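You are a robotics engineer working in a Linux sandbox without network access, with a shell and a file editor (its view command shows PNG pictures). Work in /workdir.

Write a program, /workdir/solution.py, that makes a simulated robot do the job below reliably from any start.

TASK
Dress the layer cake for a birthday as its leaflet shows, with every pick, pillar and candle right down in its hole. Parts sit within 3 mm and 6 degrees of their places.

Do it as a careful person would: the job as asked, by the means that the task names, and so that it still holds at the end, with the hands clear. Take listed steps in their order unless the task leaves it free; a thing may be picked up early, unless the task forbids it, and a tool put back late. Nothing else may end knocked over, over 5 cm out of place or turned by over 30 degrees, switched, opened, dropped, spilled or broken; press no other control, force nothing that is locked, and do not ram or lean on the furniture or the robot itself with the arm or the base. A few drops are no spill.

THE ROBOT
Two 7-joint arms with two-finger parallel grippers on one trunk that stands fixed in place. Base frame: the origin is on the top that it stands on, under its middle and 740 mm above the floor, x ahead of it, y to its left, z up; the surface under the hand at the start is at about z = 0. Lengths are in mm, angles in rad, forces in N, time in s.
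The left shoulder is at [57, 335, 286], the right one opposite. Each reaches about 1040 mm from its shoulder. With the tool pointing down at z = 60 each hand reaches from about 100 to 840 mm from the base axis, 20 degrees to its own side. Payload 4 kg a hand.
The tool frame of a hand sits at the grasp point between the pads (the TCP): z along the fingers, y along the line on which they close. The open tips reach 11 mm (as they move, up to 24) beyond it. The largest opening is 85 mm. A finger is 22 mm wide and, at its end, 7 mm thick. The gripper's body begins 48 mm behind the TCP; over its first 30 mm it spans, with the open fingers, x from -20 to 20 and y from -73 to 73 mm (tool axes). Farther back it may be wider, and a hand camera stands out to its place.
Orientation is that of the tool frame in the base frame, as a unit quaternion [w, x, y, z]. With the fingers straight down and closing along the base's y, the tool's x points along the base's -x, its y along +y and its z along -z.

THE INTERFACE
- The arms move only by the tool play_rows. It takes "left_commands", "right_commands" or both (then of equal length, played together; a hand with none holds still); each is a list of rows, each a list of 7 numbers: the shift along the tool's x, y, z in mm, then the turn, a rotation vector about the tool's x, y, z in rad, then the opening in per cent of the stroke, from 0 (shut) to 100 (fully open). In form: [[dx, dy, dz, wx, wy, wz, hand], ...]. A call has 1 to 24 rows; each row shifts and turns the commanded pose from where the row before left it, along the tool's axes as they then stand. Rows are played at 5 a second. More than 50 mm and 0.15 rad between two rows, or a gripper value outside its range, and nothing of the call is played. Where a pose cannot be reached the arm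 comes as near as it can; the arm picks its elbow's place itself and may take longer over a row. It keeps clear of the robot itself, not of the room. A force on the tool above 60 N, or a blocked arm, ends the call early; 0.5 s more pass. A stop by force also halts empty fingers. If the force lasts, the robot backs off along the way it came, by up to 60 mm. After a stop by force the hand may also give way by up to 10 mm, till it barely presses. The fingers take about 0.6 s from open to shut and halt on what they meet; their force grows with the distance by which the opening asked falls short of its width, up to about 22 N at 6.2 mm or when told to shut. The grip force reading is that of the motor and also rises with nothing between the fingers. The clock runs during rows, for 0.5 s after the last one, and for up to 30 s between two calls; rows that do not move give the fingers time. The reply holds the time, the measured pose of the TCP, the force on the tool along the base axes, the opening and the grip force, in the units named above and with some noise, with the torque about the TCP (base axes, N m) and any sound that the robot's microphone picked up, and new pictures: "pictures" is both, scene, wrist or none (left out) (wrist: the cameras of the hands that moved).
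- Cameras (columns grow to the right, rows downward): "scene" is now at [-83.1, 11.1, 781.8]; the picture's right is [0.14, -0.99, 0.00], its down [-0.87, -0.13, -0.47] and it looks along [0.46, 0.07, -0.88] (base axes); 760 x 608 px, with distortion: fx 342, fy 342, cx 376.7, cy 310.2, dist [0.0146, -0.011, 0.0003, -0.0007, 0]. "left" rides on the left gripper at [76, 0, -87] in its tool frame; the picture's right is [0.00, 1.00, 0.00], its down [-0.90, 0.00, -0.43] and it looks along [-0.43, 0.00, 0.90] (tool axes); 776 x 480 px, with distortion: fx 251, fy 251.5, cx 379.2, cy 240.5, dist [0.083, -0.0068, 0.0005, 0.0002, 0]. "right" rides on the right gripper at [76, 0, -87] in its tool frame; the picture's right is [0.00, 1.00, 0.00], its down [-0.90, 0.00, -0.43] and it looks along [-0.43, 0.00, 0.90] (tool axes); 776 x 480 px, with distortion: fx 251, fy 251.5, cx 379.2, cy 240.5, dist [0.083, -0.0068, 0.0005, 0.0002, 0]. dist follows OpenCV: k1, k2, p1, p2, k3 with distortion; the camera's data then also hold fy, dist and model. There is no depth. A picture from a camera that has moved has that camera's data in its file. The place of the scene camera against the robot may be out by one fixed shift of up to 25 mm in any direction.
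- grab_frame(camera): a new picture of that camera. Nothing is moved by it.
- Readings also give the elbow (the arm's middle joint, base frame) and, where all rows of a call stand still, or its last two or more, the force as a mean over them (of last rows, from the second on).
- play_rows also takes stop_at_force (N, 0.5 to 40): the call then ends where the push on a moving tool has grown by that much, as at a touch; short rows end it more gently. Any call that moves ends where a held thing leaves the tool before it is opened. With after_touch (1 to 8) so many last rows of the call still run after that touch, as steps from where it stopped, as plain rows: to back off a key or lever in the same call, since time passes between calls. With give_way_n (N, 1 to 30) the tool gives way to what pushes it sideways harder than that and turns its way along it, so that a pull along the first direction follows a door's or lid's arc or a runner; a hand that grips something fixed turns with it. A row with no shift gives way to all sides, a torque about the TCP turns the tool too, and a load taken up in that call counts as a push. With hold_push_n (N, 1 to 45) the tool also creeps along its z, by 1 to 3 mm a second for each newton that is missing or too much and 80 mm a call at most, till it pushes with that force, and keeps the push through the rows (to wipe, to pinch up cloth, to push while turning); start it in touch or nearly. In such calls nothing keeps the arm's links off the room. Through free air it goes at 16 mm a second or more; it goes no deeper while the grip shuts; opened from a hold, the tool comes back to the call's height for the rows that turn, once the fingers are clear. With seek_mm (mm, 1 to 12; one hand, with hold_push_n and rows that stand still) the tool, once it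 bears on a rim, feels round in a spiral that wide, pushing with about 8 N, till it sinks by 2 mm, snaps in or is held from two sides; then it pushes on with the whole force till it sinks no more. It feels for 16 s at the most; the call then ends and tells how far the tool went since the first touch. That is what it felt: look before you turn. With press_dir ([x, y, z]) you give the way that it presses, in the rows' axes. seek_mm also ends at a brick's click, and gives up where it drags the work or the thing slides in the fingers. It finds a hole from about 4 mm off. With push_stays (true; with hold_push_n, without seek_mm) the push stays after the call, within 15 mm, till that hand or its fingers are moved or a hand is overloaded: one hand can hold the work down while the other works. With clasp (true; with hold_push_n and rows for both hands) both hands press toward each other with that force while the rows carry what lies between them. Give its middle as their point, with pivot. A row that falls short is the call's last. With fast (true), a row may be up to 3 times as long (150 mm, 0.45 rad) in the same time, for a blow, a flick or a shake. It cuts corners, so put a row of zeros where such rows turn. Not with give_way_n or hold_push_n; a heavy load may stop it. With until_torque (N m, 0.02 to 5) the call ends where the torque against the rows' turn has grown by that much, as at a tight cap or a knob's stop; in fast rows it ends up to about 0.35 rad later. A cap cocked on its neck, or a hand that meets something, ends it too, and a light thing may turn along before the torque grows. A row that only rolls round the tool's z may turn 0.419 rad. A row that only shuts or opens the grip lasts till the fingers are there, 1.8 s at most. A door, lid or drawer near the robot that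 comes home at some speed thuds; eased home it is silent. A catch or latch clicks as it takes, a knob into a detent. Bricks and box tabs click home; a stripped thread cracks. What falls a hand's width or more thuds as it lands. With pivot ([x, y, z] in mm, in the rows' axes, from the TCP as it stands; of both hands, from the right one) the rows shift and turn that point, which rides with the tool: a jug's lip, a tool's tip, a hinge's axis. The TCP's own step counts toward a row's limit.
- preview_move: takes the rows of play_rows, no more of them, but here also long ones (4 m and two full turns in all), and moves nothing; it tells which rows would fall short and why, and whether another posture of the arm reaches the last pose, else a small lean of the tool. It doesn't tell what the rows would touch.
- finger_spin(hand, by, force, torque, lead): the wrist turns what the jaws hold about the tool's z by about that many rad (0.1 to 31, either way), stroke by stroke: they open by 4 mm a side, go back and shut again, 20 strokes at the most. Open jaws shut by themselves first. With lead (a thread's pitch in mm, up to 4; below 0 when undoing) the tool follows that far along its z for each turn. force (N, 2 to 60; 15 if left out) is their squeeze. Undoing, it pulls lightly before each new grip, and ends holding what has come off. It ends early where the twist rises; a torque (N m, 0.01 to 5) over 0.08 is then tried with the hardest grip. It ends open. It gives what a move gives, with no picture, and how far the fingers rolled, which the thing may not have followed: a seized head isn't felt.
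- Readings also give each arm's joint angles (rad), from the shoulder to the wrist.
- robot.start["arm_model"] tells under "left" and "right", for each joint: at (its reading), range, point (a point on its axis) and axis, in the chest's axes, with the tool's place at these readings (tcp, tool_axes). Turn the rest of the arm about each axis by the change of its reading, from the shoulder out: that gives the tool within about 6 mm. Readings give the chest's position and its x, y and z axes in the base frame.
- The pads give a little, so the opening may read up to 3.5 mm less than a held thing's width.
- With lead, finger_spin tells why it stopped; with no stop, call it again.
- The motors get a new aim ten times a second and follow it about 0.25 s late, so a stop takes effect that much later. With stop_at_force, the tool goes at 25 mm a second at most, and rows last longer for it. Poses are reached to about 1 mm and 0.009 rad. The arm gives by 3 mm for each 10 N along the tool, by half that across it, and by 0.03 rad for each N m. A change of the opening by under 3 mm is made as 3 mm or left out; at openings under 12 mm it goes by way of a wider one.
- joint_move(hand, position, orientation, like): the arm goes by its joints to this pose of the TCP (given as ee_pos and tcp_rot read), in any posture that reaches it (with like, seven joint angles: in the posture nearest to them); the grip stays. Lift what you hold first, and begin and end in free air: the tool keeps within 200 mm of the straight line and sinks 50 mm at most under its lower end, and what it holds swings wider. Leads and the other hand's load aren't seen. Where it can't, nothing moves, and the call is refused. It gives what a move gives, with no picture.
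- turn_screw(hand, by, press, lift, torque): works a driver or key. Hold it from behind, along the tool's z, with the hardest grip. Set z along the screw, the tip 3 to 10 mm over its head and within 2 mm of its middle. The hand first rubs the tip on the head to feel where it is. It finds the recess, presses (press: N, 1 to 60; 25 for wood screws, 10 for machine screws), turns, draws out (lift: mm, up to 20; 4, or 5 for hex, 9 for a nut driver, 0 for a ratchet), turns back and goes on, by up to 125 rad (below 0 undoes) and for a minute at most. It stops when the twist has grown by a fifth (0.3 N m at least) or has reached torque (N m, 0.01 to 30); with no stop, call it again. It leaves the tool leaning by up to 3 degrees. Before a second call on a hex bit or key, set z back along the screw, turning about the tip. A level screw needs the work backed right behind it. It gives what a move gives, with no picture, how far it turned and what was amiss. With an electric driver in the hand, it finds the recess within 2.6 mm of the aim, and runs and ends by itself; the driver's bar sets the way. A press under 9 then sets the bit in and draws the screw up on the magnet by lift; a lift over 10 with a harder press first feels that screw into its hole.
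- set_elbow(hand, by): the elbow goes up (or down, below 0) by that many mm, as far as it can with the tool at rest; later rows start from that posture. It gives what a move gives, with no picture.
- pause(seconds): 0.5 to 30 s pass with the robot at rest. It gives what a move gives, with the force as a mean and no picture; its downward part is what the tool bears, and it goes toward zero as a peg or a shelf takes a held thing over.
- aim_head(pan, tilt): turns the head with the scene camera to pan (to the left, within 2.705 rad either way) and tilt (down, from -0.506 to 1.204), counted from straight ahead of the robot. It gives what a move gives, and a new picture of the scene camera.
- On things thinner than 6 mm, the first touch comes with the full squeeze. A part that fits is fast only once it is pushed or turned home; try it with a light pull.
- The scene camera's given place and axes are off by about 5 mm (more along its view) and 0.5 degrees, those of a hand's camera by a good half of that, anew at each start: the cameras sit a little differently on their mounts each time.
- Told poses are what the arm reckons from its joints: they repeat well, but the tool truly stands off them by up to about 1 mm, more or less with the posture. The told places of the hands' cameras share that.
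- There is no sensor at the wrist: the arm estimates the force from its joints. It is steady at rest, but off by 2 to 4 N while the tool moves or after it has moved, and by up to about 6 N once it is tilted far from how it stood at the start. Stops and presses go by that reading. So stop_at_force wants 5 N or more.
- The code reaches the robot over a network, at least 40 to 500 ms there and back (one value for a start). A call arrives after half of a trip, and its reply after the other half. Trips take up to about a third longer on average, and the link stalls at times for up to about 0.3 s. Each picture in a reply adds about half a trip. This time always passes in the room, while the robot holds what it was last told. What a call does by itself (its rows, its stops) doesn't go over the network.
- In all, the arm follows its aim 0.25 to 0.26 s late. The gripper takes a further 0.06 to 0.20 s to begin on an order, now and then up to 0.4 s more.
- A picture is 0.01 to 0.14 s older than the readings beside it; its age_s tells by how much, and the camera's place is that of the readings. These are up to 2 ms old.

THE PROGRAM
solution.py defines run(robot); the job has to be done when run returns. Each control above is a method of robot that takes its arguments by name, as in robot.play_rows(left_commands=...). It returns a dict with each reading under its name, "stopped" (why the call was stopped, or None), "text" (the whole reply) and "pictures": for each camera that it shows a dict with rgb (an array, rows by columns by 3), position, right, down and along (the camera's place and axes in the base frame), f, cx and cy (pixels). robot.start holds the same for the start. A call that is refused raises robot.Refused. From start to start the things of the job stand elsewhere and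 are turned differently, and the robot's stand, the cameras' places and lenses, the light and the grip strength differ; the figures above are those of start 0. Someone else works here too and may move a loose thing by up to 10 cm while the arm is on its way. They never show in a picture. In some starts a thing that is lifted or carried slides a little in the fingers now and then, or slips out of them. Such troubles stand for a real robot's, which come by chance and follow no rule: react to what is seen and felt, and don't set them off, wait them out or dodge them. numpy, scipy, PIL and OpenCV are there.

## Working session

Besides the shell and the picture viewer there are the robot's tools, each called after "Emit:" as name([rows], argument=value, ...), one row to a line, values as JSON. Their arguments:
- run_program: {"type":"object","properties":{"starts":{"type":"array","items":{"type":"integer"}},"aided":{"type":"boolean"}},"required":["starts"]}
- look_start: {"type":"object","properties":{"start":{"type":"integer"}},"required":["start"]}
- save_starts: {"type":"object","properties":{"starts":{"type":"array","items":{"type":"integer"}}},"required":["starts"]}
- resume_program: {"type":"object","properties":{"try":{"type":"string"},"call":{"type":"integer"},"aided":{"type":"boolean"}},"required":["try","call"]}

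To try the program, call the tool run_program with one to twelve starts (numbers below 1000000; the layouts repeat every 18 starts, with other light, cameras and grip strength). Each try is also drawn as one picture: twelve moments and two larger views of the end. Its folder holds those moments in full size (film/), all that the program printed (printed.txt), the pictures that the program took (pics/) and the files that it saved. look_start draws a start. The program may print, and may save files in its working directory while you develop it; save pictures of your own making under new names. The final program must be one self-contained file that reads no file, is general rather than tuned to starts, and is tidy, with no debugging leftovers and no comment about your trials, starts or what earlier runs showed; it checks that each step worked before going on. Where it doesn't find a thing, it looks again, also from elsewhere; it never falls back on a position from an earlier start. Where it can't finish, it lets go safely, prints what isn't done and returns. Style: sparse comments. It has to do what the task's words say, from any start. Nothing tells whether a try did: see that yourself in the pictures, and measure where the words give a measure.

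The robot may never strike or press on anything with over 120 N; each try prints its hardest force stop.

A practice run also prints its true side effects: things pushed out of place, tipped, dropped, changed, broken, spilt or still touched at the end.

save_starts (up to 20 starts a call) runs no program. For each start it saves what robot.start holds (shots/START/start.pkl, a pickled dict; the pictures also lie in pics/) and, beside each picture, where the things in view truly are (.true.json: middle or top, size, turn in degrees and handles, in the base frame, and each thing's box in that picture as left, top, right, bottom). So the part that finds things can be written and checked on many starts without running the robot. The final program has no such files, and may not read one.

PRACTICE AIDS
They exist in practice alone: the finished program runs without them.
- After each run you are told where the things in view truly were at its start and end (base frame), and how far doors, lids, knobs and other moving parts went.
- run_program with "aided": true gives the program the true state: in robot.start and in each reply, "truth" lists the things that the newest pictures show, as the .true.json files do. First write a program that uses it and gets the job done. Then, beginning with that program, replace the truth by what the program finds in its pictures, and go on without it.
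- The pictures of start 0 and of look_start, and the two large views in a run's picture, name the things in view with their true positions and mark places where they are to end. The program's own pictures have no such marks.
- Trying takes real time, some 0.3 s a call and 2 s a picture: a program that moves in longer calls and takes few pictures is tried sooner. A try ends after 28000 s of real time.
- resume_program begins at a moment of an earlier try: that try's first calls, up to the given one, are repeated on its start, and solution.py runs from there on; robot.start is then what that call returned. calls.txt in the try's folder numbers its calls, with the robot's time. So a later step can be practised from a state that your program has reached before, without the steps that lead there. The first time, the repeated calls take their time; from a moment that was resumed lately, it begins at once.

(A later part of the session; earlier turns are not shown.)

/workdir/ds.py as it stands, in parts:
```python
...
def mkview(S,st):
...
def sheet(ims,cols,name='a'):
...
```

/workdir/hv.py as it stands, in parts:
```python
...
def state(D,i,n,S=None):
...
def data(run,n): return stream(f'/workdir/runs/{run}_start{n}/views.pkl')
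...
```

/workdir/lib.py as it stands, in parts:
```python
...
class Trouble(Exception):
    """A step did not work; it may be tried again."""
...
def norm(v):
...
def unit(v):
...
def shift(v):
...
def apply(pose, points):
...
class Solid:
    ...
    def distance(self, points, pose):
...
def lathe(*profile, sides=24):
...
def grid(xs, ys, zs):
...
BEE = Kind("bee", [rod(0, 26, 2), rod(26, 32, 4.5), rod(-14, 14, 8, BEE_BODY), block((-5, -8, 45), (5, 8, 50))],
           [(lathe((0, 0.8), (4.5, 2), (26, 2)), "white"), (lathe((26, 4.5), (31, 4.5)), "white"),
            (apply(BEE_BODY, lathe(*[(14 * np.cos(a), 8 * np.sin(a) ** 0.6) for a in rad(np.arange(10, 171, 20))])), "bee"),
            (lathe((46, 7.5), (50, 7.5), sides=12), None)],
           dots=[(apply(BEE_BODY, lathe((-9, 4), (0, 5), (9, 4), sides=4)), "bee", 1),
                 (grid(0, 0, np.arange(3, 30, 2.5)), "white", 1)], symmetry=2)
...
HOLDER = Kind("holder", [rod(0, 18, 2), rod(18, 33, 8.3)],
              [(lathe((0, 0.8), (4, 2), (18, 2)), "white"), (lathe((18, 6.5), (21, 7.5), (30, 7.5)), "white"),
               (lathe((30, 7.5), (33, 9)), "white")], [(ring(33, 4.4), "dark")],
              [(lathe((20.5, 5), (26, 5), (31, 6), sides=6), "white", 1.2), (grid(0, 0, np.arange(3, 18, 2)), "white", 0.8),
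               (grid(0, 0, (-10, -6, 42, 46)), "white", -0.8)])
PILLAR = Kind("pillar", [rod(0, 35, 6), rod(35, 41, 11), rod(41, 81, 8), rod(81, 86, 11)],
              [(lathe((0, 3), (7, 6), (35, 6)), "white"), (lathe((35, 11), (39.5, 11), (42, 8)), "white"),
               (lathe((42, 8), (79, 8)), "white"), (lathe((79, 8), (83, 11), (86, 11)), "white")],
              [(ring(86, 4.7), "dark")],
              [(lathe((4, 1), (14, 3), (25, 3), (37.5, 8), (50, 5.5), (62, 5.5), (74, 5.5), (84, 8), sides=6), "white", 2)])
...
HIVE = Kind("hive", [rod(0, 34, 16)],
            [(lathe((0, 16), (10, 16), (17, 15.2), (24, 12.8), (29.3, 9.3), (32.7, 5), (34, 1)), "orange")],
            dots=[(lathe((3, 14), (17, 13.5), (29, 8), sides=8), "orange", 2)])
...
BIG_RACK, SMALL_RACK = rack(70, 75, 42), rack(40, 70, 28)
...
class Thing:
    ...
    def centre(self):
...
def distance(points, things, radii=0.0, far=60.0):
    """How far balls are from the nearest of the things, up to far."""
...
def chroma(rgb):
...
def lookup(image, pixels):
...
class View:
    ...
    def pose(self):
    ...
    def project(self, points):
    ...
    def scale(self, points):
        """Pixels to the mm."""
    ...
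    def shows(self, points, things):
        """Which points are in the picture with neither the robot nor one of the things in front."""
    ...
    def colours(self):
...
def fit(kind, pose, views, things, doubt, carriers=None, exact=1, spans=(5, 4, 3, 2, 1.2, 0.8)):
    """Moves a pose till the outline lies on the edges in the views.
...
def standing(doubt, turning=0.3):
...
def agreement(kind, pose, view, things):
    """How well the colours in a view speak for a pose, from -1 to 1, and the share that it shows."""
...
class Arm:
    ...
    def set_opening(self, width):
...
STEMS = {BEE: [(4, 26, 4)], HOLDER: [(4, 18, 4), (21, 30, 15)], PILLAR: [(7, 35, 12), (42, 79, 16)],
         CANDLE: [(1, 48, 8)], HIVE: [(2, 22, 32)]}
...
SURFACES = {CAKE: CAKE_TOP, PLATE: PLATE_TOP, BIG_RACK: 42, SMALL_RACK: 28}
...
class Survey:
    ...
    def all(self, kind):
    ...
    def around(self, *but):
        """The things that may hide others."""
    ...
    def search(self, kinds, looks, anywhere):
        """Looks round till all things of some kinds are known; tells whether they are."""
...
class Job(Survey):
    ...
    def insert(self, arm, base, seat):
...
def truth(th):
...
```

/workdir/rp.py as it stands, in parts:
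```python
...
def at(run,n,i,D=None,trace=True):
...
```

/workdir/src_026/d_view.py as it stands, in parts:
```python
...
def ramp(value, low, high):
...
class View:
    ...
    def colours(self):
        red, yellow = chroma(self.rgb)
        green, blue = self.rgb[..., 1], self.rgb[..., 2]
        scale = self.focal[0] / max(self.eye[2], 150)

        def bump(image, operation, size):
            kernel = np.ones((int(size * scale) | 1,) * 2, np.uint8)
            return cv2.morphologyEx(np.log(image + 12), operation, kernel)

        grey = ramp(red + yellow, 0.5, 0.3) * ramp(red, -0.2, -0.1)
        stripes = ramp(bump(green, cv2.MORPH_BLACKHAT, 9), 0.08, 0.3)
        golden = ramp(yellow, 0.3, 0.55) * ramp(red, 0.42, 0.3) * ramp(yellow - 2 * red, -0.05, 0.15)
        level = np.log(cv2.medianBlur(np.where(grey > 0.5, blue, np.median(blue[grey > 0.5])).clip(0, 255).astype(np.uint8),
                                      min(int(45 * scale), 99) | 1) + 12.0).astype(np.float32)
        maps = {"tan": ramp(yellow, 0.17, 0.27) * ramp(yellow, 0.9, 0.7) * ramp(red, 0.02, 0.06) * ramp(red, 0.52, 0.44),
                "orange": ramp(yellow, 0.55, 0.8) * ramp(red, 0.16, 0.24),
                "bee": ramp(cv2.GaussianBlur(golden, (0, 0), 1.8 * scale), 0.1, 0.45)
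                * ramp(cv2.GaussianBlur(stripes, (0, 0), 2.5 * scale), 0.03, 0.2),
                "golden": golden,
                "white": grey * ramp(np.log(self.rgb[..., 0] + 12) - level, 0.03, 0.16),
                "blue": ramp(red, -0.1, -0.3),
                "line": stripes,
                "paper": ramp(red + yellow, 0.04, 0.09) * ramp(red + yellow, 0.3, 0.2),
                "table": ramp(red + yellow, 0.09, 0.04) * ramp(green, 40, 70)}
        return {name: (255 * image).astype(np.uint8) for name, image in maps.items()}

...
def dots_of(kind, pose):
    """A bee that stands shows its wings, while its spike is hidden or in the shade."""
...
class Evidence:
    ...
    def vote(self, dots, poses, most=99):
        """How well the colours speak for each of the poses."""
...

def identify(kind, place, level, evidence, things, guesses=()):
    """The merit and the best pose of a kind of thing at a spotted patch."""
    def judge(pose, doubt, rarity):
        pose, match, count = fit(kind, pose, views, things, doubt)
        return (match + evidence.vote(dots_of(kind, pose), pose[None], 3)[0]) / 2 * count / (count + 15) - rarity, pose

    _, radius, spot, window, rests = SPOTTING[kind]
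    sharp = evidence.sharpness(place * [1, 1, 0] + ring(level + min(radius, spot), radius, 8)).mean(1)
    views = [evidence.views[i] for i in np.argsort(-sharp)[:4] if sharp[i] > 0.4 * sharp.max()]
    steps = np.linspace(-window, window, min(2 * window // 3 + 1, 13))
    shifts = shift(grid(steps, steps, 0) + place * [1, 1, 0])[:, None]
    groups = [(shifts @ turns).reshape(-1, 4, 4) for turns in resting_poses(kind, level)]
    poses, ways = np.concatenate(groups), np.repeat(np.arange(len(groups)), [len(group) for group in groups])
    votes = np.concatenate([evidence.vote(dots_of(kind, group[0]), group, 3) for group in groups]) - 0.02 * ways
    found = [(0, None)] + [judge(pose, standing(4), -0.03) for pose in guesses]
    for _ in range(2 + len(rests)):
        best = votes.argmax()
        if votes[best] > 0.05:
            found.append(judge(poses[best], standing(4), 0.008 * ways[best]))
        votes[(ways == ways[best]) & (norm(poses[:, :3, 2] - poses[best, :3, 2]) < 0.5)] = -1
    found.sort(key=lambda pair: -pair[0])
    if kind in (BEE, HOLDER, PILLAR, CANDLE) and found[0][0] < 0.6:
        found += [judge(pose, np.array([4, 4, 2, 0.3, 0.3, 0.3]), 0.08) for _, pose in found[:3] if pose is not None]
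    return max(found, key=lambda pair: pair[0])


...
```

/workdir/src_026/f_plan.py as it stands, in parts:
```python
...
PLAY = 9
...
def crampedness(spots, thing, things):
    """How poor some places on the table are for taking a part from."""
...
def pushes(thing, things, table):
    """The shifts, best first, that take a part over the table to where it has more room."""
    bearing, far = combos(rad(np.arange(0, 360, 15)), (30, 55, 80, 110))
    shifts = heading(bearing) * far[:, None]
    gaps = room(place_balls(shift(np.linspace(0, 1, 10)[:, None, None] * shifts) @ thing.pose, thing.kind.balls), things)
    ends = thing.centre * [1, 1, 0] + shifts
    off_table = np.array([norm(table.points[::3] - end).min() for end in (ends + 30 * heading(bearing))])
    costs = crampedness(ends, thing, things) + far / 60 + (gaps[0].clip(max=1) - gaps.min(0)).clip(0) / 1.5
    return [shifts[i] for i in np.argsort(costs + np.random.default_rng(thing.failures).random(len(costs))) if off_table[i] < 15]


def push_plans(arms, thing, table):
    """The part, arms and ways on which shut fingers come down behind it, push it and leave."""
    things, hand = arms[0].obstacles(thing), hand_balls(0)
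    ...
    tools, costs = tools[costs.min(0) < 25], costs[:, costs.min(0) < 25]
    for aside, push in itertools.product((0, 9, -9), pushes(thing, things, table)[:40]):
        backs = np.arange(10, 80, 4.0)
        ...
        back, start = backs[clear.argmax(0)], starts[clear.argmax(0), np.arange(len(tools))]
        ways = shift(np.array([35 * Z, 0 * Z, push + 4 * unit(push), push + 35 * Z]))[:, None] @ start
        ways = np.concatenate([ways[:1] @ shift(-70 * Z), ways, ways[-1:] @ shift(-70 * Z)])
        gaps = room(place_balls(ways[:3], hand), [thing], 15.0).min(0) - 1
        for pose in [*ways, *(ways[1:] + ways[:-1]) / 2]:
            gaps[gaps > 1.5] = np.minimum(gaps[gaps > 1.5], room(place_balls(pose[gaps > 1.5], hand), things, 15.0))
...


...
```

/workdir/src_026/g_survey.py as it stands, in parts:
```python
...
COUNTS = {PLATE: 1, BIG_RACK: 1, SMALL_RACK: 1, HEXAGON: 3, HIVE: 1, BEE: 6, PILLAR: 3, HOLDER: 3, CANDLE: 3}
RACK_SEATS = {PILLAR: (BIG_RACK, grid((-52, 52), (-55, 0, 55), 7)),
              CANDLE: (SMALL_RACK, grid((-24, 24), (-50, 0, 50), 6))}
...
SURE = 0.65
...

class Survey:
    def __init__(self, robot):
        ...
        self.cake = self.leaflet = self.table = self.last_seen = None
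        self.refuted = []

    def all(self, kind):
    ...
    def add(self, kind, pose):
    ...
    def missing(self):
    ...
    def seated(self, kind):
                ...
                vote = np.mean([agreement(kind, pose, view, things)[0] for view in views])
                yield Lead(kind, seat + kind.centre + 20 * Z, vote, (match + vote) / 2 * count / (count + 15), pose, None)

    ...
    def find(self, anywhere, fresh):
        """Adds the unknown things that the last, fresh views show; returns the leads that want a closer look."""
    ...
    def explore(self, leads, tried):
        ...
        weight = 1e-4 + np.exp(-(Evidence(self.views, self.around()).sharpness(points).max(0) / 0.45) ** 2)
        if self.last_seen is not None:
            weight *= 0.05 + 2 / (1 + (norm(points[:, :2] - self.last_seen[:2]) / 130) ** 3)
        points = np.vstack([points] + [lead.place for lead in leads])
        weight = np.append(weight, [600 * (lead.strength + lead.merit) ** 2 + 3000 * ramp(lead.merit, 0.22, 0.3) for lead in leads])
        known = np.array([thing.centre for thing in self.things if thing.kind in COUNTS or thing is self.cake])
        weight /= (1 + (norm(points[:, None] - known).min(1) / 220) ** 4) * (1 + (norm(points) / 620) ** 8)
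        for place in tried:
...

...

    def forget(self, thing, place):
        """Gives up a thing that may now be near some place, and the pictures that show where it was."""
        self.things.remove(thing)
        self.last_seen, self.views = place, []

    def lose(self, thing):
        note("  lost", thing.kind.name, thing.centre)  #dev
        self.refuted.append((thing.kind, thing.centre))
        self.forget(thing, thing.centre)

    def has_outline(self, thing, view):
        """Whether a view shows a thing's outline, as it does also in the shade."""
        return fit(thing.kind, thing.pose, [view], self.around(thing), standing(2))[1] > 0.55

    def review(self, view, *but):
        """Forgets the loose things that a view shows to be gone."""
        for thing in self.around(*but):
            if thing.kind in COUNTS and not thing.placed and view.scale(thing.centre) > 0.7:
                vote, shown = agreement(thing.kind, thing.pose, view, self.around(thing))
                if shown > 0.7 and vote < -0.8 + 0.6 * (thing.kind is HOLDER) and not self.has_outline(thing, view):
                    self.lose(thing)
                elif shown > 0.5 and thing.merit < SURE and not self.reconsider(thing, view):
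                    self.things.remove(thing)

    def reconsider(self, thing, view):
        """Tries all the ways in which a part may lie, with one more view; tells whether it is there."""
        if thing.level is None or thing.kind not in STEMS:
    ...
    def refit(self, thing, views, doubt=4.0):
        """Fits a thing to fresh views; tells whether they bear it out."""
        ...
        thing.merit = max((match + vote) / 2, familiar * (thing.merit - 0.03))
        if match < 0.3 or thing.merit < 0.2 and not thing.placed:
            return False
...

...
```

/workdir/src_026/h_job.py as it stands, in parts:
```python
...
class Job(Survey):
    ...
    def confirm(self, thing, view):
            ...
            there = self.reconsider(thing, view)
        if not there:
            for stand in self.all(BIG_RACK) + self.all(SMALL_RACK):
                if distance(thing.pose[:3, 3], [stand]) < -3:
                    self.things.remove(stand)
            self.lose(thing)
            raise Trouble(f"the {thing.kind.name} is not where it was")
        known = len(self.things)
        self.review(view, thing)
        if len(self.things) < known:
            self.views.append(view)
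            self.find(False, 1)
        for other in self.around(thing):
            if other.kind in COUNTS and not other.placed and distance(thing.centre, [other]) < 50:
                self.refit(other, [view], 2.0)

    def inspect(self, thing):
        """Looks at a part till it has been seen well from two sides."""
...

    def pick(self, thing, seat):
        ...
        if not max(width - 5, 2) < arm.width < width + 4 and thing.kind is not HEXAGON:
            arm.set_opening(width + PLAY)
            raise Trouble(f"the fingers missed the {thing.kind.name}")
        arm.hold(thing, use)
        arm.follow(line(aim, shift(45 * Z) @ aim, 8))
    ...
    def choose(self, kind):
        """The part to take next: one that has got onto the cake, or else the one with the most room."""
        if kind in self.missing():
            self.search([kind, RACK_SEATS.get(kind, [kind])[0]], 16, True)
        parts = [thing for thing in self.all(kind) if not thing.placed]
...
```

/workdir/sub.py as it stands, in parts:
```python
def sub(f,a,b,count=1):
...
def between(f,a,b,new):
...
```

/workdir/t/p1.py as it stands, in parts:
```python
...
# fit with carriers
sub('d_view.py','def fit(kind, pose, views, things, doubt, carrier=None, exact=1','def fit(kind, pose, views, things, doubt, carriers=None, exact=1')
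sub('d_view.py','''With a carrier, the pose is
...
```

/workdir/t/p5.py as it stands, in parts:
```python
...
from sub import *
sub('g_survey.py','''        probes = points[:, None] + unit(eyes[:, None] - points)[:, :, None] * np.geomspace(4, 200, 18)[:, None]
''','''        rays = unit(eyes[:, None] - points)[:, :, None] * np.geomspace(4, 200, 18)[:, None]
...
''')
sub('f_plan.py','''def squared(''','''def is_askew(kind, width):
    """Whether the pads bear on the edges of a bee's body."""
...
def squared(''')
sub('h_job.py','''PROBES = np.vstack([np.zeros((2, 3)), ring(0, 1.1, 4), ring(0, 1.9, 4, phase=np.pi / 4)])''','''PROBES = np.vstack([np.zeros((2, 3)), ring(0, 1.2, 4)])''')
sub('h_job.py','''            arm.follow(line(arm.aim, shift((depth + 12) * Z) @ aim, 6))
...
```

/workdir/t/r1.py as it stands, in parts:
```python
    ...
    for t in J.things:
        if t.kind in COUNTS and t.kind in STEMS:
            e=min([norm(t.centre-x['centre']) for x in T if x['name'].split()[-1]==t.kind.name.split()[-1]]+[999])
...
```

View /workdir/v/a.png

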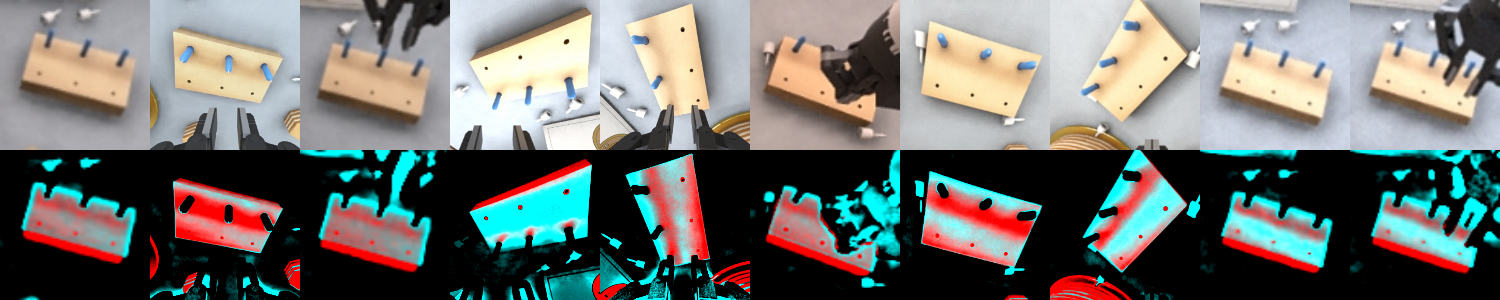

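```bash
cd /workdir && cat > t/r3.py <<'E'
import sys,glob,re; sys.path.insert(0,'/workdir')
from rp import *
runs=[(m[1],int(m[2])) for f in sorted(glob.glob('/workdir/runs/02[456]_start*')+glob.glob('/workdir/runs/020_*')) for m in [re.search(r'(\d+)_start(\d+)',f)]]
for run,n in runs:
    D=data(run,n); out={}
    last=min(len(D)-1,40); S=state(D,last,n); T=truth(n%18)
    for i in range(3,last):
        v=mkview(S,D[i])
        for t in S.things:
            if t.kind in (PILLAR,HOLDER,SMALL_RACK,BIG_RACK) and v.scale(t.centre)>.35:
                if t.kind in STEMS and min(norm(t.centre-x['centre']) for x in T)>5: continue
                p=apply(t.pose,t.kind.dots[0 if t.kind in STEMS else 1][0]); 
                if t.kind is PILLAR: p=apply(t.pose,grid(0,0,np.arange(45,80,4)))
                if t.kind is HOLDER: p=apply(t.pose,grid(0,0,(24,26,28)))
                if t.kind not in STEMS: p=apply(t.pose,grid((-10,0,10),(-25,25),SURFACES[t.kind]))
                s=v.shows(p,S.around(t))
                if s.mean()>.8:
                    r,y=chroma(lookup(v.rgb,v.project(p[s]))); key={PILLAR:'P'+str(int(t.pose[2,2]>.9)),HOLDER:'H',SMALL_RACK:'r',BIG_RACK:'R'}[t.kind]
                    out.setdefault(key,[]).append((np.median(r),np.median(y)))
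    print(run,n,' | '.join('%s r %.2f-%.2f y %.2f-%.2f'%(k,*np.percentile(np.array(x)[:,0],[10,90]),*np.percentile(np.array(x)[:,1],[10,90])) for k,x in sorted(out.items())))
E
python t/r3.py
```

```text
020 10 H r 0.03-0.04 y 0.03-0.04 | P0 r 0.04-0.05 y 0.04-0.05 | P1 r 0.06-0.12 y 0.07-0.12 | R r 0.22-0.25 y 0.28-0.35 | r r 0.11-0.17 y 0.23-0.28
020 11 H r 0.02-0.04 y 0.02-0.05 | P0 r 0.03-0.05 y 0.04-0.06 | P1 r 0.07-0.15 y 0.07-0.17 | R r 0.23-0.25 y 0.32-0.39 | r r 0.10-0.18 y 0.23-0.27
020 6 H r 0.02-0.04 y 0.02-0.04 | P0 r 0.04-0.05 y 0.04-0.05 | P1 r 0.06-0.12 y 0.07-0.13 | R r 0.22-0.24 y 0.30-0.36 | r r 0.05-0.13 y 0.20-0.25
020 7 H r 0.02-0.04 y 0.03-0.04 | P1 r 0.06-0.12 y 0.07-0.13 | R r 0.23-0.24 y 0.30-0.37 | r r 0.14-0.16 y 0.23-0.29
020 8 H r 0.04-0.06 y 0.02-0.05 | P0 r 0.04-0.04 y 0.03-0.04 | P1 r 0.06-0.14 y 0.07-0.14 | R r 0.22-0.25 y 0.29-0.36 | r r 0.12-0.18 y 0.24-0.26
020 9 H r 0.01-0.03 y 0.03-0.04 | P0 r -0.01-0.13 y -0.01-0.17 | P1 r 0.04-0.13 y 0.06-0.14 | R r 0.02-0.24 y 0.05-0.35 | r r 0.08-0.13 y 0.19-0.26
024 12 P1 r 0.07-0.09 y 0.07-0.10 | R r 0.22-0.25 y 0.31-0.37 | r r 0.14-0.18 y 0.24-0.28
024 13 H r 0.02-0.05 y 0.01-0.05 | P0 r 0.02-0.05 y 0.02-0.06 | P1 r 0.06-0.15 y 0.05-0.15 | R r 0.22-0.25 y 0.31-0.37 | r r 0.05-0.18 y 0.17-0.28
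024 14 H r 0.01-0.05 y 0.02-0.05 | P0 r 0.03-0.06 y 0.04-0.06 | P1 r 0.08-0.11 y 0.09-0.13 | R r 0.22-0.24 y 0.29-0.35 | r r 0.08-0.16 y 0.23-0.29
024 15 H r 0.02-0.05 y 0.02-0.06 | P0 r 0.03-0.05 y 0.04-0.06 | P1 r 0.07-0.13 y 0.06-0.14 | R r 0.22-0.24 y 0.30-0.36 | r r 0.14-0.16 y 0.23-0.28
024 16 H r -0.02-0.03 y -0.00-0.03 | P0 r 0.01-0.03 y 0.02-0.03 | P1 r 0.06-0.12 y 0.07-0.14 | R r 0.22-0.26 y 0.30-0.36 | r r 0.00-0.18 y 0.24-0.27
024 17 H r 0.03-0.06 y 0.02-0.07 | P0 r 0.02-0.05 y 0.04-0.05 | R r 0.23-0.24 y 0.30-0.36 | r r 0.02-0.14 y 0.25-0.28
025 27 H r 0.02-0.04 y 0.03-0.04 | P0 r 0.04-0.05 y 0.04-0.05 | P1 r 0.09-0.12 y 0.09-0.13 | R r 0.23-0.24 y 0.32-0.36 | r r 0.12-0.15 y 0.21-0.28
025 29 H r 0.02-0.04 y 0.02-0.04 | P0 r 0.03-0.05 y 0.03-0.06 | P1 r 0.07-0.12 y 0.07-0.13 | R r 0.23-0.25 y 0.32-0.38 | r r 0.08-0.14 y 0.21-0.26
025 30 H r -0.04-0.04 y -0.13-0.05 | P0 r 0.06-0.07 y 0.05-0.07 | P1 r 0.06-0.11 y 0.06-0.11 | R r 0.21-0.26 y 0.28-0.38 | r r 0.08-0.18 y 0.22-0.27
025 31 H r 0.02-0.03 y 0.02-0.03 | P0 r 0.03-0.04 y 0.04-0.05 | P1 r 0.07-0.13 y 0.06-0.14 | R r 0.22-0.25 y 0.31-0.36 | r r 0.13-0.18 y 0.24-0.26
025 33 H r 0.00-0.05 y 0.02-0.06 | P0 r 0.03-0.04 y 0.03-0.05 | P1 r 0.06-0.13 y 0.07-0.14 | R r 0.21-0.24 y 0.26-0.35 | r r 0.14-0.18 y 0.24-0.29
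025 34 H r 0.00-0.04 y 0.00-0.03 | P0 r 0.03-0.04 y 0.04-0.05 | P1 r 0.04-0.11 y 0.05-0.12 | R r 0.20-0.24 y 0.32-0.37 | r r 0.12-0.14 y 0.24-0.29
026 108 H r 0.02-0.03 y 0.02-0.05 | P0 r 0.04-0.05 y 0.04-0.06 | P1 r 0.06-0.13 y 0.06-0.14 | R r 0.22-0.24 y 0.31-0.37 | r r 0.15-0.17 y 0.23-0.28
026 109 H r 0.01-0.05 y 0.01-0.05 | P1 r 0.05-0.10 y 0.06-0.09 | R r 0.23-0.24 y 0.32-0.36 | r r 0.08-0.20 y 0.25-0.33
026 110 H r 0.02-0.03 y 0.03-0.04 | P0 r 0.04-0.05 y 0.05-0.05 | P1 r 0.05-0.10 y 0.06-0.11 | R r 0.23-0.25 y 0.31-0.36 | r r 0.13-0.17 y 0.23-0.28
026 111 H r -0.03-0.04 y 0.01-0.04 | P0 r 0.04-0.06 y 0.06-0.08 | P1 r 0.06-0.12 y 0.06-0.13 | R r 0.23-0.25 y 0.33-0.37 | r r 0.08-0.17 y 0.21-0.26
026 112 H r 0.03-0.05 y 0.03-0.05 | P1 r 0.06-0.13 y 0.06-0.14 | R r 0.23-0.26 y 0.29-0.38 | r r 0.05-0.18 y 0.22-0.26
026 113 H r -0.02-0.05 y 0.02-0.05 | P0 r 0.02-0.04 y 0.03-0.04 | P1 r 0.08-0.12 y 0.09-0.12 | R r 0.22-0.24 y 0.31-0.36 | r r 0.03-0.15 y 0.20-0.26
```

```bash
cd /workdir && cat sub.py && python - <<'E'
from sub import *
sub('d_view.py','grey = ramp(red + yellow, 0.5, 0.3) * ramp(red, -0.2, -0.1)','grey = ramp(yellow, 0.22, 0.15) * ramp(red, 0.28, 0.18) * ramp(red, -0.2, -0.1)')
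sub('d_view.py','"tan": ramp(yellow, 0.17, 0.27) * ramp(yellow, 0.9, 0.7) * ramp(red, 0.02, 0.06) * ramp(red, 0.52, 0.44)','"tan": ramp(yellow, 0.16, 0.23) * ramp(yellow, 0.9, 0.7) * ramp(red, 0, 0.04) * ramp(red, 0.52, 0.44)')
sub('d_view.py','''def identify(kind''','''def merit_of(match, vote, count):
    """How sure a pose is by its outline and its colours; colour alone is not enough."""
    return min((match + vote) / 2, 1.3 * match) * count / (count + 15)


def identify(kind''')
sub('d_view.py','return (match + evidence.vote(dots_of(kind, pose), pose[None], 3)[0]) / 2 * count / (count + 15) - rarity, pose','return merit_of(match, evidence.vote(dots_of(kind, pose), pose[None], 3)[0], count) - rarity, pose')
sub('g_survey.py','(match + vote) / 2 * count / (count + 15), pose, None)','merit_of(match, vote, count), pose, None)')
E
python build.py; sed -i 's/^    log=open(f.*$/    log=open(f"\/workdir\/runs\/{run}_start{n}\/log.txt").read().splitlines()\n    if not any("SURVEYED" in l for l in log): continue/' t/r1.py; sed -i "s/if t.kind in COUNTS and t.kind in STEMS:/if t.kind in COUNTS and t.kind not in STEMS or t.kind is HIVE: out.append('%s %.2f'%(t.kind.name[:2],t.merit))\n        elif t.kind in COUNTS:/" t/r1.py
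(python t/r1.py 0 > /tmp/r1c.txt 2>&1 &  python t/r1.py 1 > /tmp/r1d.txt 2>&1; wait); cat /tmp/r1c.txt /tmp/r1d.txt | sort | sed 's/\/m[-0-9.]*//g; s/ 0\./ ./g' | cut -c1-260
```

```text
def sub(f,a,b,count=1):
    f='/workdir/src/'+f; s=open(f).read(); assert a in s,(f,a); open(f,'w').write(s.replace(a,b,count))

def between(f,a,b,new):
    f='/workdir/src/'+f; s=open(f).read(); i=s.index(a); j=s.index(b,i); open(f,'w').write(s[:i]+new+s[j:])
019 0 ['holder'] pl .66 ra .65 he .74 hi .72 he .66 he .64 ra .53 b![168.  21.  10.] .43 p .69 c .44 p .77 p .77 h .55 h .53
019 1 [] pl .64 ra .64 he .68 he .64 hi .67 ra .57 he .54 p .72 p .49 h .71 p .38 h .70 h .63
019 2 ['bee'] pl .68 ra .59 hi .69 ra .67 he .48 he .46 he .40 b .37 p .63 p .40 h .44 p .79 h .67 h .56
019 3 [] pl .73 ra .65 he .69 hi .68 he .61 ra .57 he .52 p .61 p .61 h .53 h .47 b![327. 313.   6.] .40 p .77 h .76
019 4 ['holder'] ra .60 pl .53 he .68 he .57 he .53 ra .46 p .74 p .53 hi .69 h .33 p .75
019 5 ['holder'] ra .63 pl .61 he .76 he .69 he .59 ra .46 p .65 p .56 p .71 hi .65 h .62 h .41
020 10 [] ra .72 pl .64 he .76 hi .69 he .63 he .58 ra .58 p .72 p .55 h .65 p .76 h .66 h .66 b .36
020 11 [] pl .70 ra .57 he .74 he .71 hi .68 he .62 ra .62 p .61 p .47 p .57 h .77 h .77 h .72
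020 6 [] pl .67 ra .62 he .63 ra .61 he .56 he .54 p .71 p .68 p .43 h .60 h .65 hi .38 h .70
020 7 [] pl .66 ra .64 he .76 he .68 he .62 ra .61 p .67 p .45 p .37 h .67 hi .63 h .73 h .42 b![228. 134.   6.] .36
020 8 ['bee'] ra .60 pl .59 he .75 he .69 ra .65 he .55 p .54 p .51 h .70 h .57 h .58 hi .68 b![214. 366.  18.] .43 p .73
024 12 ['plate', 'holder'] ra .54 he .69 he .64 he .53 ra .51 p .53 p .48 p .46 hi .76 b![539. 348.  10.] .43
024 13 ['bee'] pl .69 ra .67 he .71 ra .60 he .48 p .62 p .50 h .68 hi .71 p .80 he .47 h .64 h .50
024 14 [] pl .70 ra .58 he .75 hi .74 he .56 ra .50 p .70 p .67 h .67 p .74 he .67 h .44 h .66
024 15 ['bee'] pl .67 ra .56 ra .61 hi .71 he .59 he .59 he .48 p .76 p .63 h .51 b![414. 371.   9.] .42 p .68 h .64 h .47
024 16 ['bee'] ra .68 pl .58 he .73 he .68 hi .73 ra .41 p .70 p .59 h .75 p .69 h .65 h .57 he .73
024 17 [] pl .69 ra .66 he .68 he .68 he .66 ra .55 p .76 p .72 p![422. 359.  11.] .44 b![227. 164.  10.] .39 hi .71 h .69 h .64 h .53
025 27 ['bee'] pl .68 ra .58 he .75 he .65 ra .59 p .64 p .60 h .70 hi .72 he .63 h .40 p .76 b![260.  75.   4.] .43 h .66
025 29 [] pl .71 ra .64 he .78 he .71 hi .65 ra .64 he .57 p .66 p .60 p .52 h .72 h .63 h .60
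025 30 ['bee'] pl .70 ra .61 he .76 he .68 he .66 ra .58 p .73 p .57 p .45 h .74 hi .63 h .73 h .67
025 31 ['bee'] pl .70 ra .56 he .73 he .66 ra .62 p .65 p .56 h .66 hi .69 p .78 h .62 h .45 he .62
025 33 ['bee'] pl .68 ra .54 he .71 hi .74 ra .61 he .54 he .50 p .52 h .71 p .83 p .69 h .67 h .68
025 34 [] pl .63 ra .51 he .73 hi .69 ra .60 he .46 p .57 p .54 h .68 he .68 p .68 h .54 b![229. 231.  10.] .44 h .48
026 108 [] pl .65 ra .64 hi .73 he .70 he .68 ra .64 he .59 p .54 p .81 p .77 h .61 h .60 h .56
026 109 [] pl .58 ra .50 hi .76 he .71 he .64 ra .60 p .70 p .57 p .45 h .67 h .71 he .73 h .48
026 110 ['bee'] pl .71 ra .64 hi .76 he .68 ra .60 he .53 he .51 p .60 p .57 p .76 h .64 h .71 h .53
026 111 ['bee'] pl .76 ra .58 he .76 he .68 hi .67 he .62 p .64 p .60 ra .59 h .58 h .58 p .77 h .73
026 112 ['holder'] pl .68 ra .66 he .55 he .51 he .50 ra .43 p .49 p .45 h .58 h .54 b .42 hi .38 p .71
026 113 ['holder'] pl .67 ra .65 he .75 he .72 he .63 hi .67 ra .59 p .65 p .69 p .55 h .56 h .64
```

```bash
cd /workdir && cat > t/r4.py <<'E'
import sys,glob,re; sys.path.insert(0,'/workdir')
from rp import *
ims=[]
for run,n in (('026',112),('020',6),('026',113),('019',4)):
    D=data(run,n); S=state(D,min(60,len(D)-1),n); t=S.all(HIVE)[0]; k=0
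    for i in range(3,min(len(D),160)):
        v=mkview(S,D[i]); p=apply(t.pose,lathe((30,6),sides=6))
        if (v.scale(t.centre)>.7 or i==3) and v.shows(p,S.around(t)).all() and k<5:
            k+=1; r,y=chroma(lookup(v.rgb,v.project(p))); print(run,n,i,v.camera.name,lookup(v.raw,v.project(p)).mean(0).round(),r.mean().round(2),y.mean().round(2),'%.2f'%agreement(HIVE,t.pose,v,S.around(t))[0])
            u=v.project(t.centre).round(); half=int(40*v.scale(t.centre))
            cut=lambda im:cv2.resize(cv2.getRectSubPix(im,(2*half,2*half),tuple(map(float,u-.5))),(100,100))
            ims.append(np.vstack([cut(v.raw),cut(np.dstack([v.colours['orange'],v.colours['golden'],v.colours['tan']]))]))
sheet(ims,14)
E
python t/r4.py
```

```text
026 112 3 scene [206. 143.  73.] 0.33 0.62 -0.16
026 112 19 left [254. 210.  96.] 0.21 0.76 0.37
026 112 61 right [252. 185.  73.] 0.35 0.88 0.88
026 112 62 left [253. 199.  88.] 0.26 0.77 0.66
026 112 64 left [254. 208.  90.] 0.22 0.78 0.53
020 6 3 scene [151.  99.  37.] 0.42 0.82 0.24
020 6 19 left [157. 101.  38.] 0.43 0.83 0.61
020 6 21 left [158. 102.  39.] 0.43 0.82 0.48
020 6 158 left [108.  88.  69.] 0.21 0.27 0.21
026 113 3 scene [218. 134.  58.] 0.35 0.71 -0.05
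026 113 6 left [249. 181.  80.] 0.31 0.75 0.76
026 113 11 right [254. 183.  84.] 0.31 0.74 0.60
026 113 19 left [238. 176.  85.] 0.3 0.67 0.51
026 113 25 left [228. 156.  61.] 0.37 0.85 0.75
019 4 3 scene [245. 182.  88.] 0.31 0.71 0.03
019 4 21 left [199. 153.  65.] 0.35 0.83 0.87
019 4 39 left [212. 171.  80.] 0.3 0.75 0.67
```

View /workdir/v/a.png

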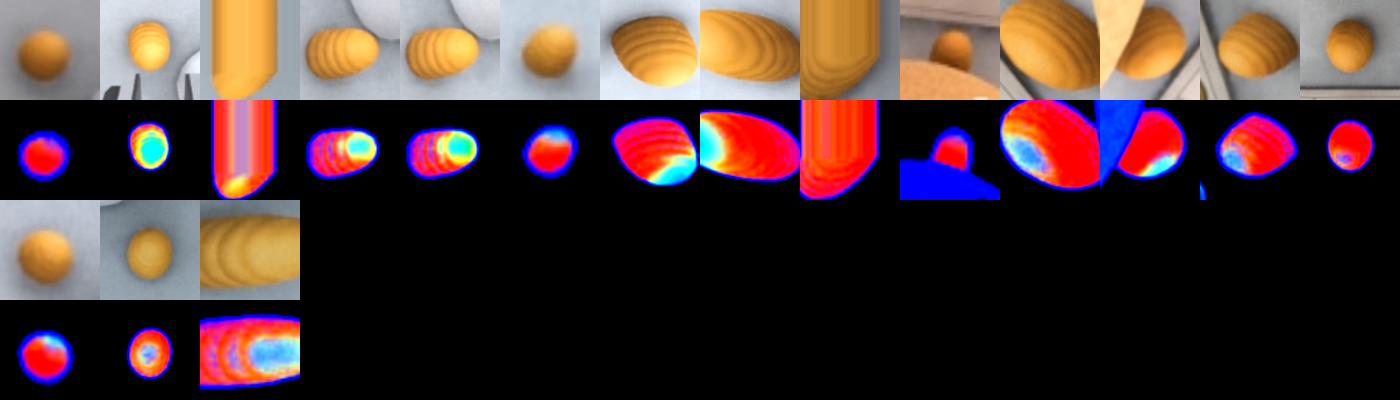

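```bash
cd /workdir && for f in runs/02[0456]_start*/log.txt; do awk -v f=$f '/refit/ && $5!="cake" { for(i=1;i<=NF;i++) if($i=="match"){m=$(i+1);n=$(i+3);v=$(i+5);s=$(i+7)}; if((n>=20 && (m<0.3 || (m+v)/2<0.2)) || (n<20 && v<=-0.3 && m<=0.55)) print substr(f,6,12),$1,$5,m,n,v,s}' $f; done | grep -vE '026_start11[23].*(pillar|holder)|026_start110.*rack' | awk '{k=$1 $3; c[k]++; if (c[k]<=3) print}' | column -c 200
```

```text
bash: column: command not found
```

```bash
cd /workdir && for f in runs/02[0456]_start*/log.txt; do awk -v f=$f '/refit/ && $5!="cake" { for(i=1;i<=NF;i++) if($i=="match"){m=$(i+1);n=$(i+3);v=$(i+5);s=$(i+7)}; if((n>=20 && (m<0.3 || (m+v)/2<0.2)) || (n<20 && v<=-0.3 && m<=0.55)) print substr(f,6,12),$1,$5,m,n,v,s}' $f; done | grep -vE '026_start11[23].*(pillar|holder)|026_start110.*rack' | awk '{k=$1 $3; c[k]++; if (c[k]<=3) print}' | sed 's/_start/_/; s/\/l*o*//' | paste - - - 
```

```text
020_10 760 bee 0.22 53 -0.21 1.00	020_10 1030 bee 0.20 59 -0.36 1.00	020_10 1065 bee 0.26 54 -0.35 1.00
020_11 1448 pillar 0.71 98 -0.38 0.62	020_6 1078 bee 0.18 62 -0.33 1.00	020_6 1578 bee 0.28 70 0.33 1.00
020_7 629 bee 0.42 49 -0.09 1.00	020_7 972 bee 0.58 35 -0.22 1.00	020_7 1889 rack 0.26 69 0.48 0.71
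020_8 508 bee 0.57 51 -0.26 0.95	020_8 512 bee 0.28 68 0.28 1.00	020_8 802 bee 0.37 54 -0.22 1.00
020_8 802 rack 0.21 100 0.29 0.94	020_8 804 rack 0.20 99 0.31 0.93	020_8 808 rack 0.22 62 0.58 0.65
020_8 1499 pillar 0.16 58 0.26 0.62	020_8 1516 pillar 0.20 95 0.66 0.62	020_8 2405 candle 0.02 28 -0.96 0.67
020_8 2488 candle 0.07 20 -0.96 0.67	020_8 2491 candle 0.14 28 -0.96 0.67	024_12 1014 holder 0.23 34 0.27 1.00
024_12 1151 pillar 0.03 109 0.97 1.00	024_12 1157 pillar 0.02 105 0.98 1.00	024_12 1167 pillar 0.07 130 0.98 1.00
024_13 1167 bee 0.26 23 -0.57 0.48	024_14 754 bee 0.39 59 -0.08 1.00	024_15 5510 candle 0.32 29 -0.96 0.67
024_15 5540 candle 0.01 18 -0.96 0.67	024_15 5580 candle 0.28 19 -0.96 0.67	024_16 1362 pillar 0.28 121 -0.02 1.00
025_27 458 rack 0.50 56 -0.11 0.45	025_27 1264 bee 0.69 29 -0.54 1.00	025_27 1669 bee 0.77 33 -0.40 1.00
025_27 2925 hexagon 0.00 120 -0.32 1.00	025_29 1254 plate 0.05 340 -0.32 0.88	025_30 1505 bee 0.04 64 -0.63 1.00
025_30 1921 pillar 0.71 100 -0.31 0.62	025_30 3331 rack 0.29 66 0.59 0.80	025_33 1489 hexagon 0.01 120 -0.32 1.00
025_34 779 bee 0.01 51 -0.98 1.00	026_108 1755 holder 0.00 69 -0.42 1.00	026_110 1574 pillar 0.14 96 0.37 0.62
026_111 128 bee 0.02 69 -0.80 1.00	026_112 1245 rack 0.52 108 -0.18 0.89	026_112 1472 rack 0.54 95 -0.21 0.81
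026_112 1520 rack 0.51 87 -0.15 0.70	026_113 617 bee 0.04 65 -0.94 1.00	026_113 2093 candle 0.00 0 -0.35 0.15
026_113 2175 candle 0.00 0 -0.65 0.07	026_113 2264 candle 0.00 0 -0.75 0.07	
```

```bash
cd /workdir && python - <<'E'
from sub import *
sub('d_view.py','"orange": ramp(yellow, 0.55, 0.8) * ramp(red, 0.16, 0.24)','"orange": ramp(yellow, 0.53, 0.75) * ramp(red, 0.12, 0.21)')
sub('g_survey.py','''        if self.last_seen is not None:
            weight *= 0.05 + 2 / (1 + (norm(points[:, :2] - self.last_seen[:2]) / 130) ** 3)
''','')
sub('g_survey.py','''        known = np.array([thing.centre for thing in self.things if thing.kind in COUNTS or thing is self.cake])
''','''        if self.last_seen is not None:
            weight *= 0.05 + 2 / (1 + (norm(points[:, :2] - self.last_seen[:2]) / 130) ** 3)
        known = np.array([thing.centre for thing in self.things if thing.kind in COUNTS or thing is self.cake])
''')
sub('g_survey.py','''        self.refuted = []
''','''        self.refuted, self.astray = [], set()
''')
between('g_survey.py','    def forget(self','    def lose(self','''    def forget(self, thing, place):
        """Gives up a thing that may now be near some place, what stands in it, and the pictures that show where it was."""
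        for part in [part for part in self.things if part is thing or stands_in(part, thing)]:
            self.things.remove(part)
            self.astray.add(part.kind)
        self.last_seen, self.views = place, []

''')
sub('g_survey.py','''class Survey:''','''def stands_in(part, rack):
    return rack.kind is RACK_SEATS.get(part.kind, [None])[0] and distance(part.pose[:3, 3], [rack]) < -3


class Survey:''')
sub('g_survey.py','''            if thing.kind in COUNTS and not thing.placed and view.scale(thing.centre) > 0.7:''','''            if thing.kind in COUNTS and thing in self.things and not thing.placed and view.scale(thing.centre) > 0.7:''')
sub('g_survey.py','if match < 0.3 or thing.merit < 0.2 and not thing.placed:','if match < 0.3 or match < 0.45 and thing.merit < 0.2 and not thing.placed:')
between('h_job.py','        if not there:\n            for stand','    def inspect(self','''        if not there:
            self.lose(thing)
            for rack in [rack for rack in self.things if stands_in(thing, rack)]:
                self.forget(rack, rack.centre)
            raise Trouble(f"the {thing.kind.name} is not where it was")
        self.review(view, thing)
        for other in self.around(thing):
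            near = other.kind in COUNTS and not other.placed and distance(thing.centre, [other]) < 50
            if near and not self.refit(other, [view], 2.0) and other.kind not in STEMS:
                self.forget(other, other.centre)
        if thing not in self.things or norm((thing.centre if self.views else self.last_seen) - thing.centre) > 1e9:
            raise Trouble("x")
        self.views.append(view)
        self.find(False, 1)

''')
E
grep -n "def review" -A12 src/g_survey.py
```

```text
321:    def review(self, view, *but):
322-        """Forgets the loose things that a view shows to be gone."""
323-        for thing in self.around(*but):
324-            if thing.kind in COUNTS and thing in self.things and not thing.placed and view.scale(thing.centre) > 0.7:
325-                vote, shown = agreement(thing.kind, thing.pose, view, self.around(thing))
326-                if shown > 0.7 and vote < -0.8 + 0.6 * (thing.kind is HOLDER) and not self.has_outline(thing, view):
327-                    self.lose(thing)
328-                elif shown > 0.5 and thing.merit < SURE and not self.reconsider(thing, view):
329-                    self.things.remove(thing)
330-
331-    def reconsider(self, thing, view):
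332-        """Tries all the ways in which a part may lie, with one more view; tells whether it is there."""
333-        if thing.level is None or thing.kind not in STEMS:
```

```bash
cd /workdir && python - <<'E'
from sub import *
between('h_job.py','        self.review(view, thing)\n        for other','    def inspect(self','''        self.review(view, thing, *[rack for rack in self.things if stands_in(thing, rack)])
        for other in self.around(thing):
            if other.kind in COUNTS and not other.placed and distance(thing.centre, [other]) < 50:
                if not self.refit(other, [view], 2.0) and other.kind not in STEMS and not stands_in(thing, other):
                    self.forget(other, other.centre)
                    raise Trouble(f"the {other.kind.name} has been moved")
        self.views.append(view)
        self.find(False, 1)

''')
between('g_survey.py','    def has_outline','    def reconsider','''    def has_outline(self, thing, view):
        """Whether a view shows a thing's outline, as it does also in the shade."""
        return fit(thing.kind, thing.pose, [view], self.around(thing), standing(2))[1] > 0.55 - 0.15 * (thing.kind not in STEMS)

    def review(self, view, *but):
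        """Forgets the loose things that a view shows to be gone."""
        for thing in self.around(*but):
            if thing.kind in COUNTS and thing in self.things and not thing.placed and view.scale(thing.centre) > 0.7:
                vote, shown = agreement(thing.kind, thing.pose, view, self.around(thing))
                least = -0.2 if any(weight < 0 for _, _, weight in thing.kind.dots) else -0.8
                if shown > 0.7 and vote < least and not self.has_outline(thing, view):
                    self.lose(thing)
                elif shown > 0.5 and thing.merit < SURE and not self.reconsider(thing, view):
                    self.forget(thing, thing.centre)

''')
sub('h_job.py','''            arm.set_opening(width + PLAY)
            raise Trouble(f"the fingers missed the {thing.kind.name}")''','''            arm.set_opening(width + PLAY)
            self.lose(thing)
            raise Trouble(f"the fingers missed the {thing.kind.name}")''')
sub('h_job.py','''        if kind in self.missing():
            self.search([kind, RACK''','''        if self.astray & set(self.missing()):
            self.search(self.astray, 3, True)
        self.astray = set()
        if kind in self.missing():
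            self.search([kind, RACK''')
sub('f_plan.py','''    costs = crampedness(ends, thing, things) + far / 60 + (gaps[0].clip(max=1) - gaps.min(0)).clip(0) / 1.5
    return [shifts[i] for i in np.argsort(costs + np.random.default_rng(thing.failures).random(len(costs))) if off_table[i] < 15]''',
'''    costs = crampedness(ends, thing, things) + far / 80 + (gaps[0].clip(max=1) - gaps.min(0)).clip(0) / 1.5
    costs += np.random.default_rng(thing.failures).random(len(costs)) * (0.5 + thing.failures / 3)
    return [shifts[i] for i in np.argsort(costs) if off_table[i] < 15]''')
sub('f_plan.py','''    for aside, push in itertools.product((0, 9, -9), pushes(thing, things, table)[:40]):''','''    for push, aside in itertools.product(pushes(thing, things, table)[:40], (0, 9, -9)):''')
sub('f_plan.py','''        ways = shift(np.array([35 * Z, 0 * Z, push + 4 * unit(push), push + 35 * Z]))[:, None] @ start
        ways = np.concatenate([ways[:1] @ shift(-70 * Z), ways, ways[-1:] @ shift(-70 * Z)])
''','''        end = shift(push + np.maximum(back - 14, 4)[:, None] * unit(push)) @ start
        ways = np.array([shift(35 * Z) @ start, start, end, shift(35 * Z) @ end])
        ways = np.concatenate([ways[:1] @ shift(-70 * Z), ways, ways[-1:] @ shift(-70 * Z)])
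''')
sub('f_plan.py','''        for pose in [*ways, *(ways[1:] + ways[:-1]) / 2]:''','''        for pose in [*ways, *(ways[1:] + ways[:-1]) / 2, *np.linspace(start, end, 18)]:''')
E
python build.py; cat > t/r5.py <<'E'
import sys,time; sys.path.insert(0,'/workdir')
from rp import *
for run,n,i,p in (('026',110,115,(354,356,6)),('026',110,123,(327,355,6)),('026',110,199,(374,343,6)),('026',113,125,(361,203,6)),('026',113,125,(336,207,11)),('026',113,289,(338,231,11)),('026',113,289,(354,220,6)),('026',113,44,None),('026',111,105,None)):
    D=data(run,n); J=at(run,n,i,D)
    if p is None:
        ths=[t for t in J.all(BEE) if not t.placed]
    else: ths=[min([t for t in J.things if t.kind in STEMS],key=lambda t:norm(t.centre-p))]
    for th in ths:
        th.failures=1; t0=time.time(); pu=list(itertools.islice(push_plans(J.arms,th,J.table),24))
        print(n,i,th.kind.name,th.centre.round(),list({(a.name[0],*(w[3]-w[2])[:2,3].round(-1).tolist()):0 for _,a,w in pu})[:6],'%.0fs'%(time.time()-t0))
E
python t/r5.py
```

```text
110 115 bee [354. 356.   6.] [('l', 110.0, 60.0), ('l', 60.0, 30.0), ('l', 80.0, 50.0), ('l', 40.0, 20.0), ('l', 70.0, 20.0), ('l', 60.0, 20.0)] 14s
110 123 pillar [357. 262.  50.] [] 20s
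110 199 bee [374. 343.   6.] [('l', -110.0, 60.0), ('l', 40.0, 10.0), ('l', 90.0, 20.0)] 16s
113 125 bee [361. 203.   6.] [('l', 20.0, -70.0), ('l', 20.0, -60.0), ('r', 30.0, 110.0), ('l', 30.0, 120.0), ('l', 30.0, 110.0), ('r', 30.0, 120.0)] 22s
113 125 pillar [336. 207.  11.] [] 28s
113 289 pillar [338. 231.  11.] [] 25s
113 289 bee [354. 220.   6.] [('r', 50.0, 80.0), ('l', 50.0, 80.0), ('r', 20.0, 40.0), ('l', 20.0, 40.0), ('l', 20.0, -90.0), ('r', 20.0, -90.0)] 20s
113 44 bee [131. -28.   8.] [('r', 0.0, -80.0), ('r', 0.0, -70.0), ('l', 0.0, -80.0), ('l', 0.0, -70.0), ('r', -30.0, 130.0), ('l', -30.0, 120.0)] 3s
113 44 bee [361. 203.   6.] [('l', 20.0, -60.0), ('l', 20.0, -70.0), ('r', 20.0, -60.0), ('r', 30.0, 120.0), ('r', 30.0, 110.0), ('l', 30.0, 120.0)] 19s
113 44 bee [243. 465.   6.] [('l', -10.0, 50.0), ('l', -10.0, 40.0), ('r', -10.0, 40.0), ('r', -10.0, 50.0)] 1s
113 44 bee [ 36. 216.   6.] [('r', 70.0, -110.0), ('r', 60.0, -110.0), ('r', 70.0, -120.0)] 1s
113 44 bee [122. 309.  18.] [('r', 30.0, 110.0), ('r', 30.0, 120.0), ('r', 30.0, 50.0), ('r', 30.0, 60.0), ('r', -30.0, -100.0), ('r', -30.0, -110.0)] 8s
113 44 bee [439. 112.  10.] [('r', -10.0, 40.0), ('r', -10.0, 50.0)] 2s
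111 105 bee [328. 314.   6.] [('l', -90.0, 90.0), ('l', -70.0, 70.0), ('l', -50.0, 50.0)] 6s
```

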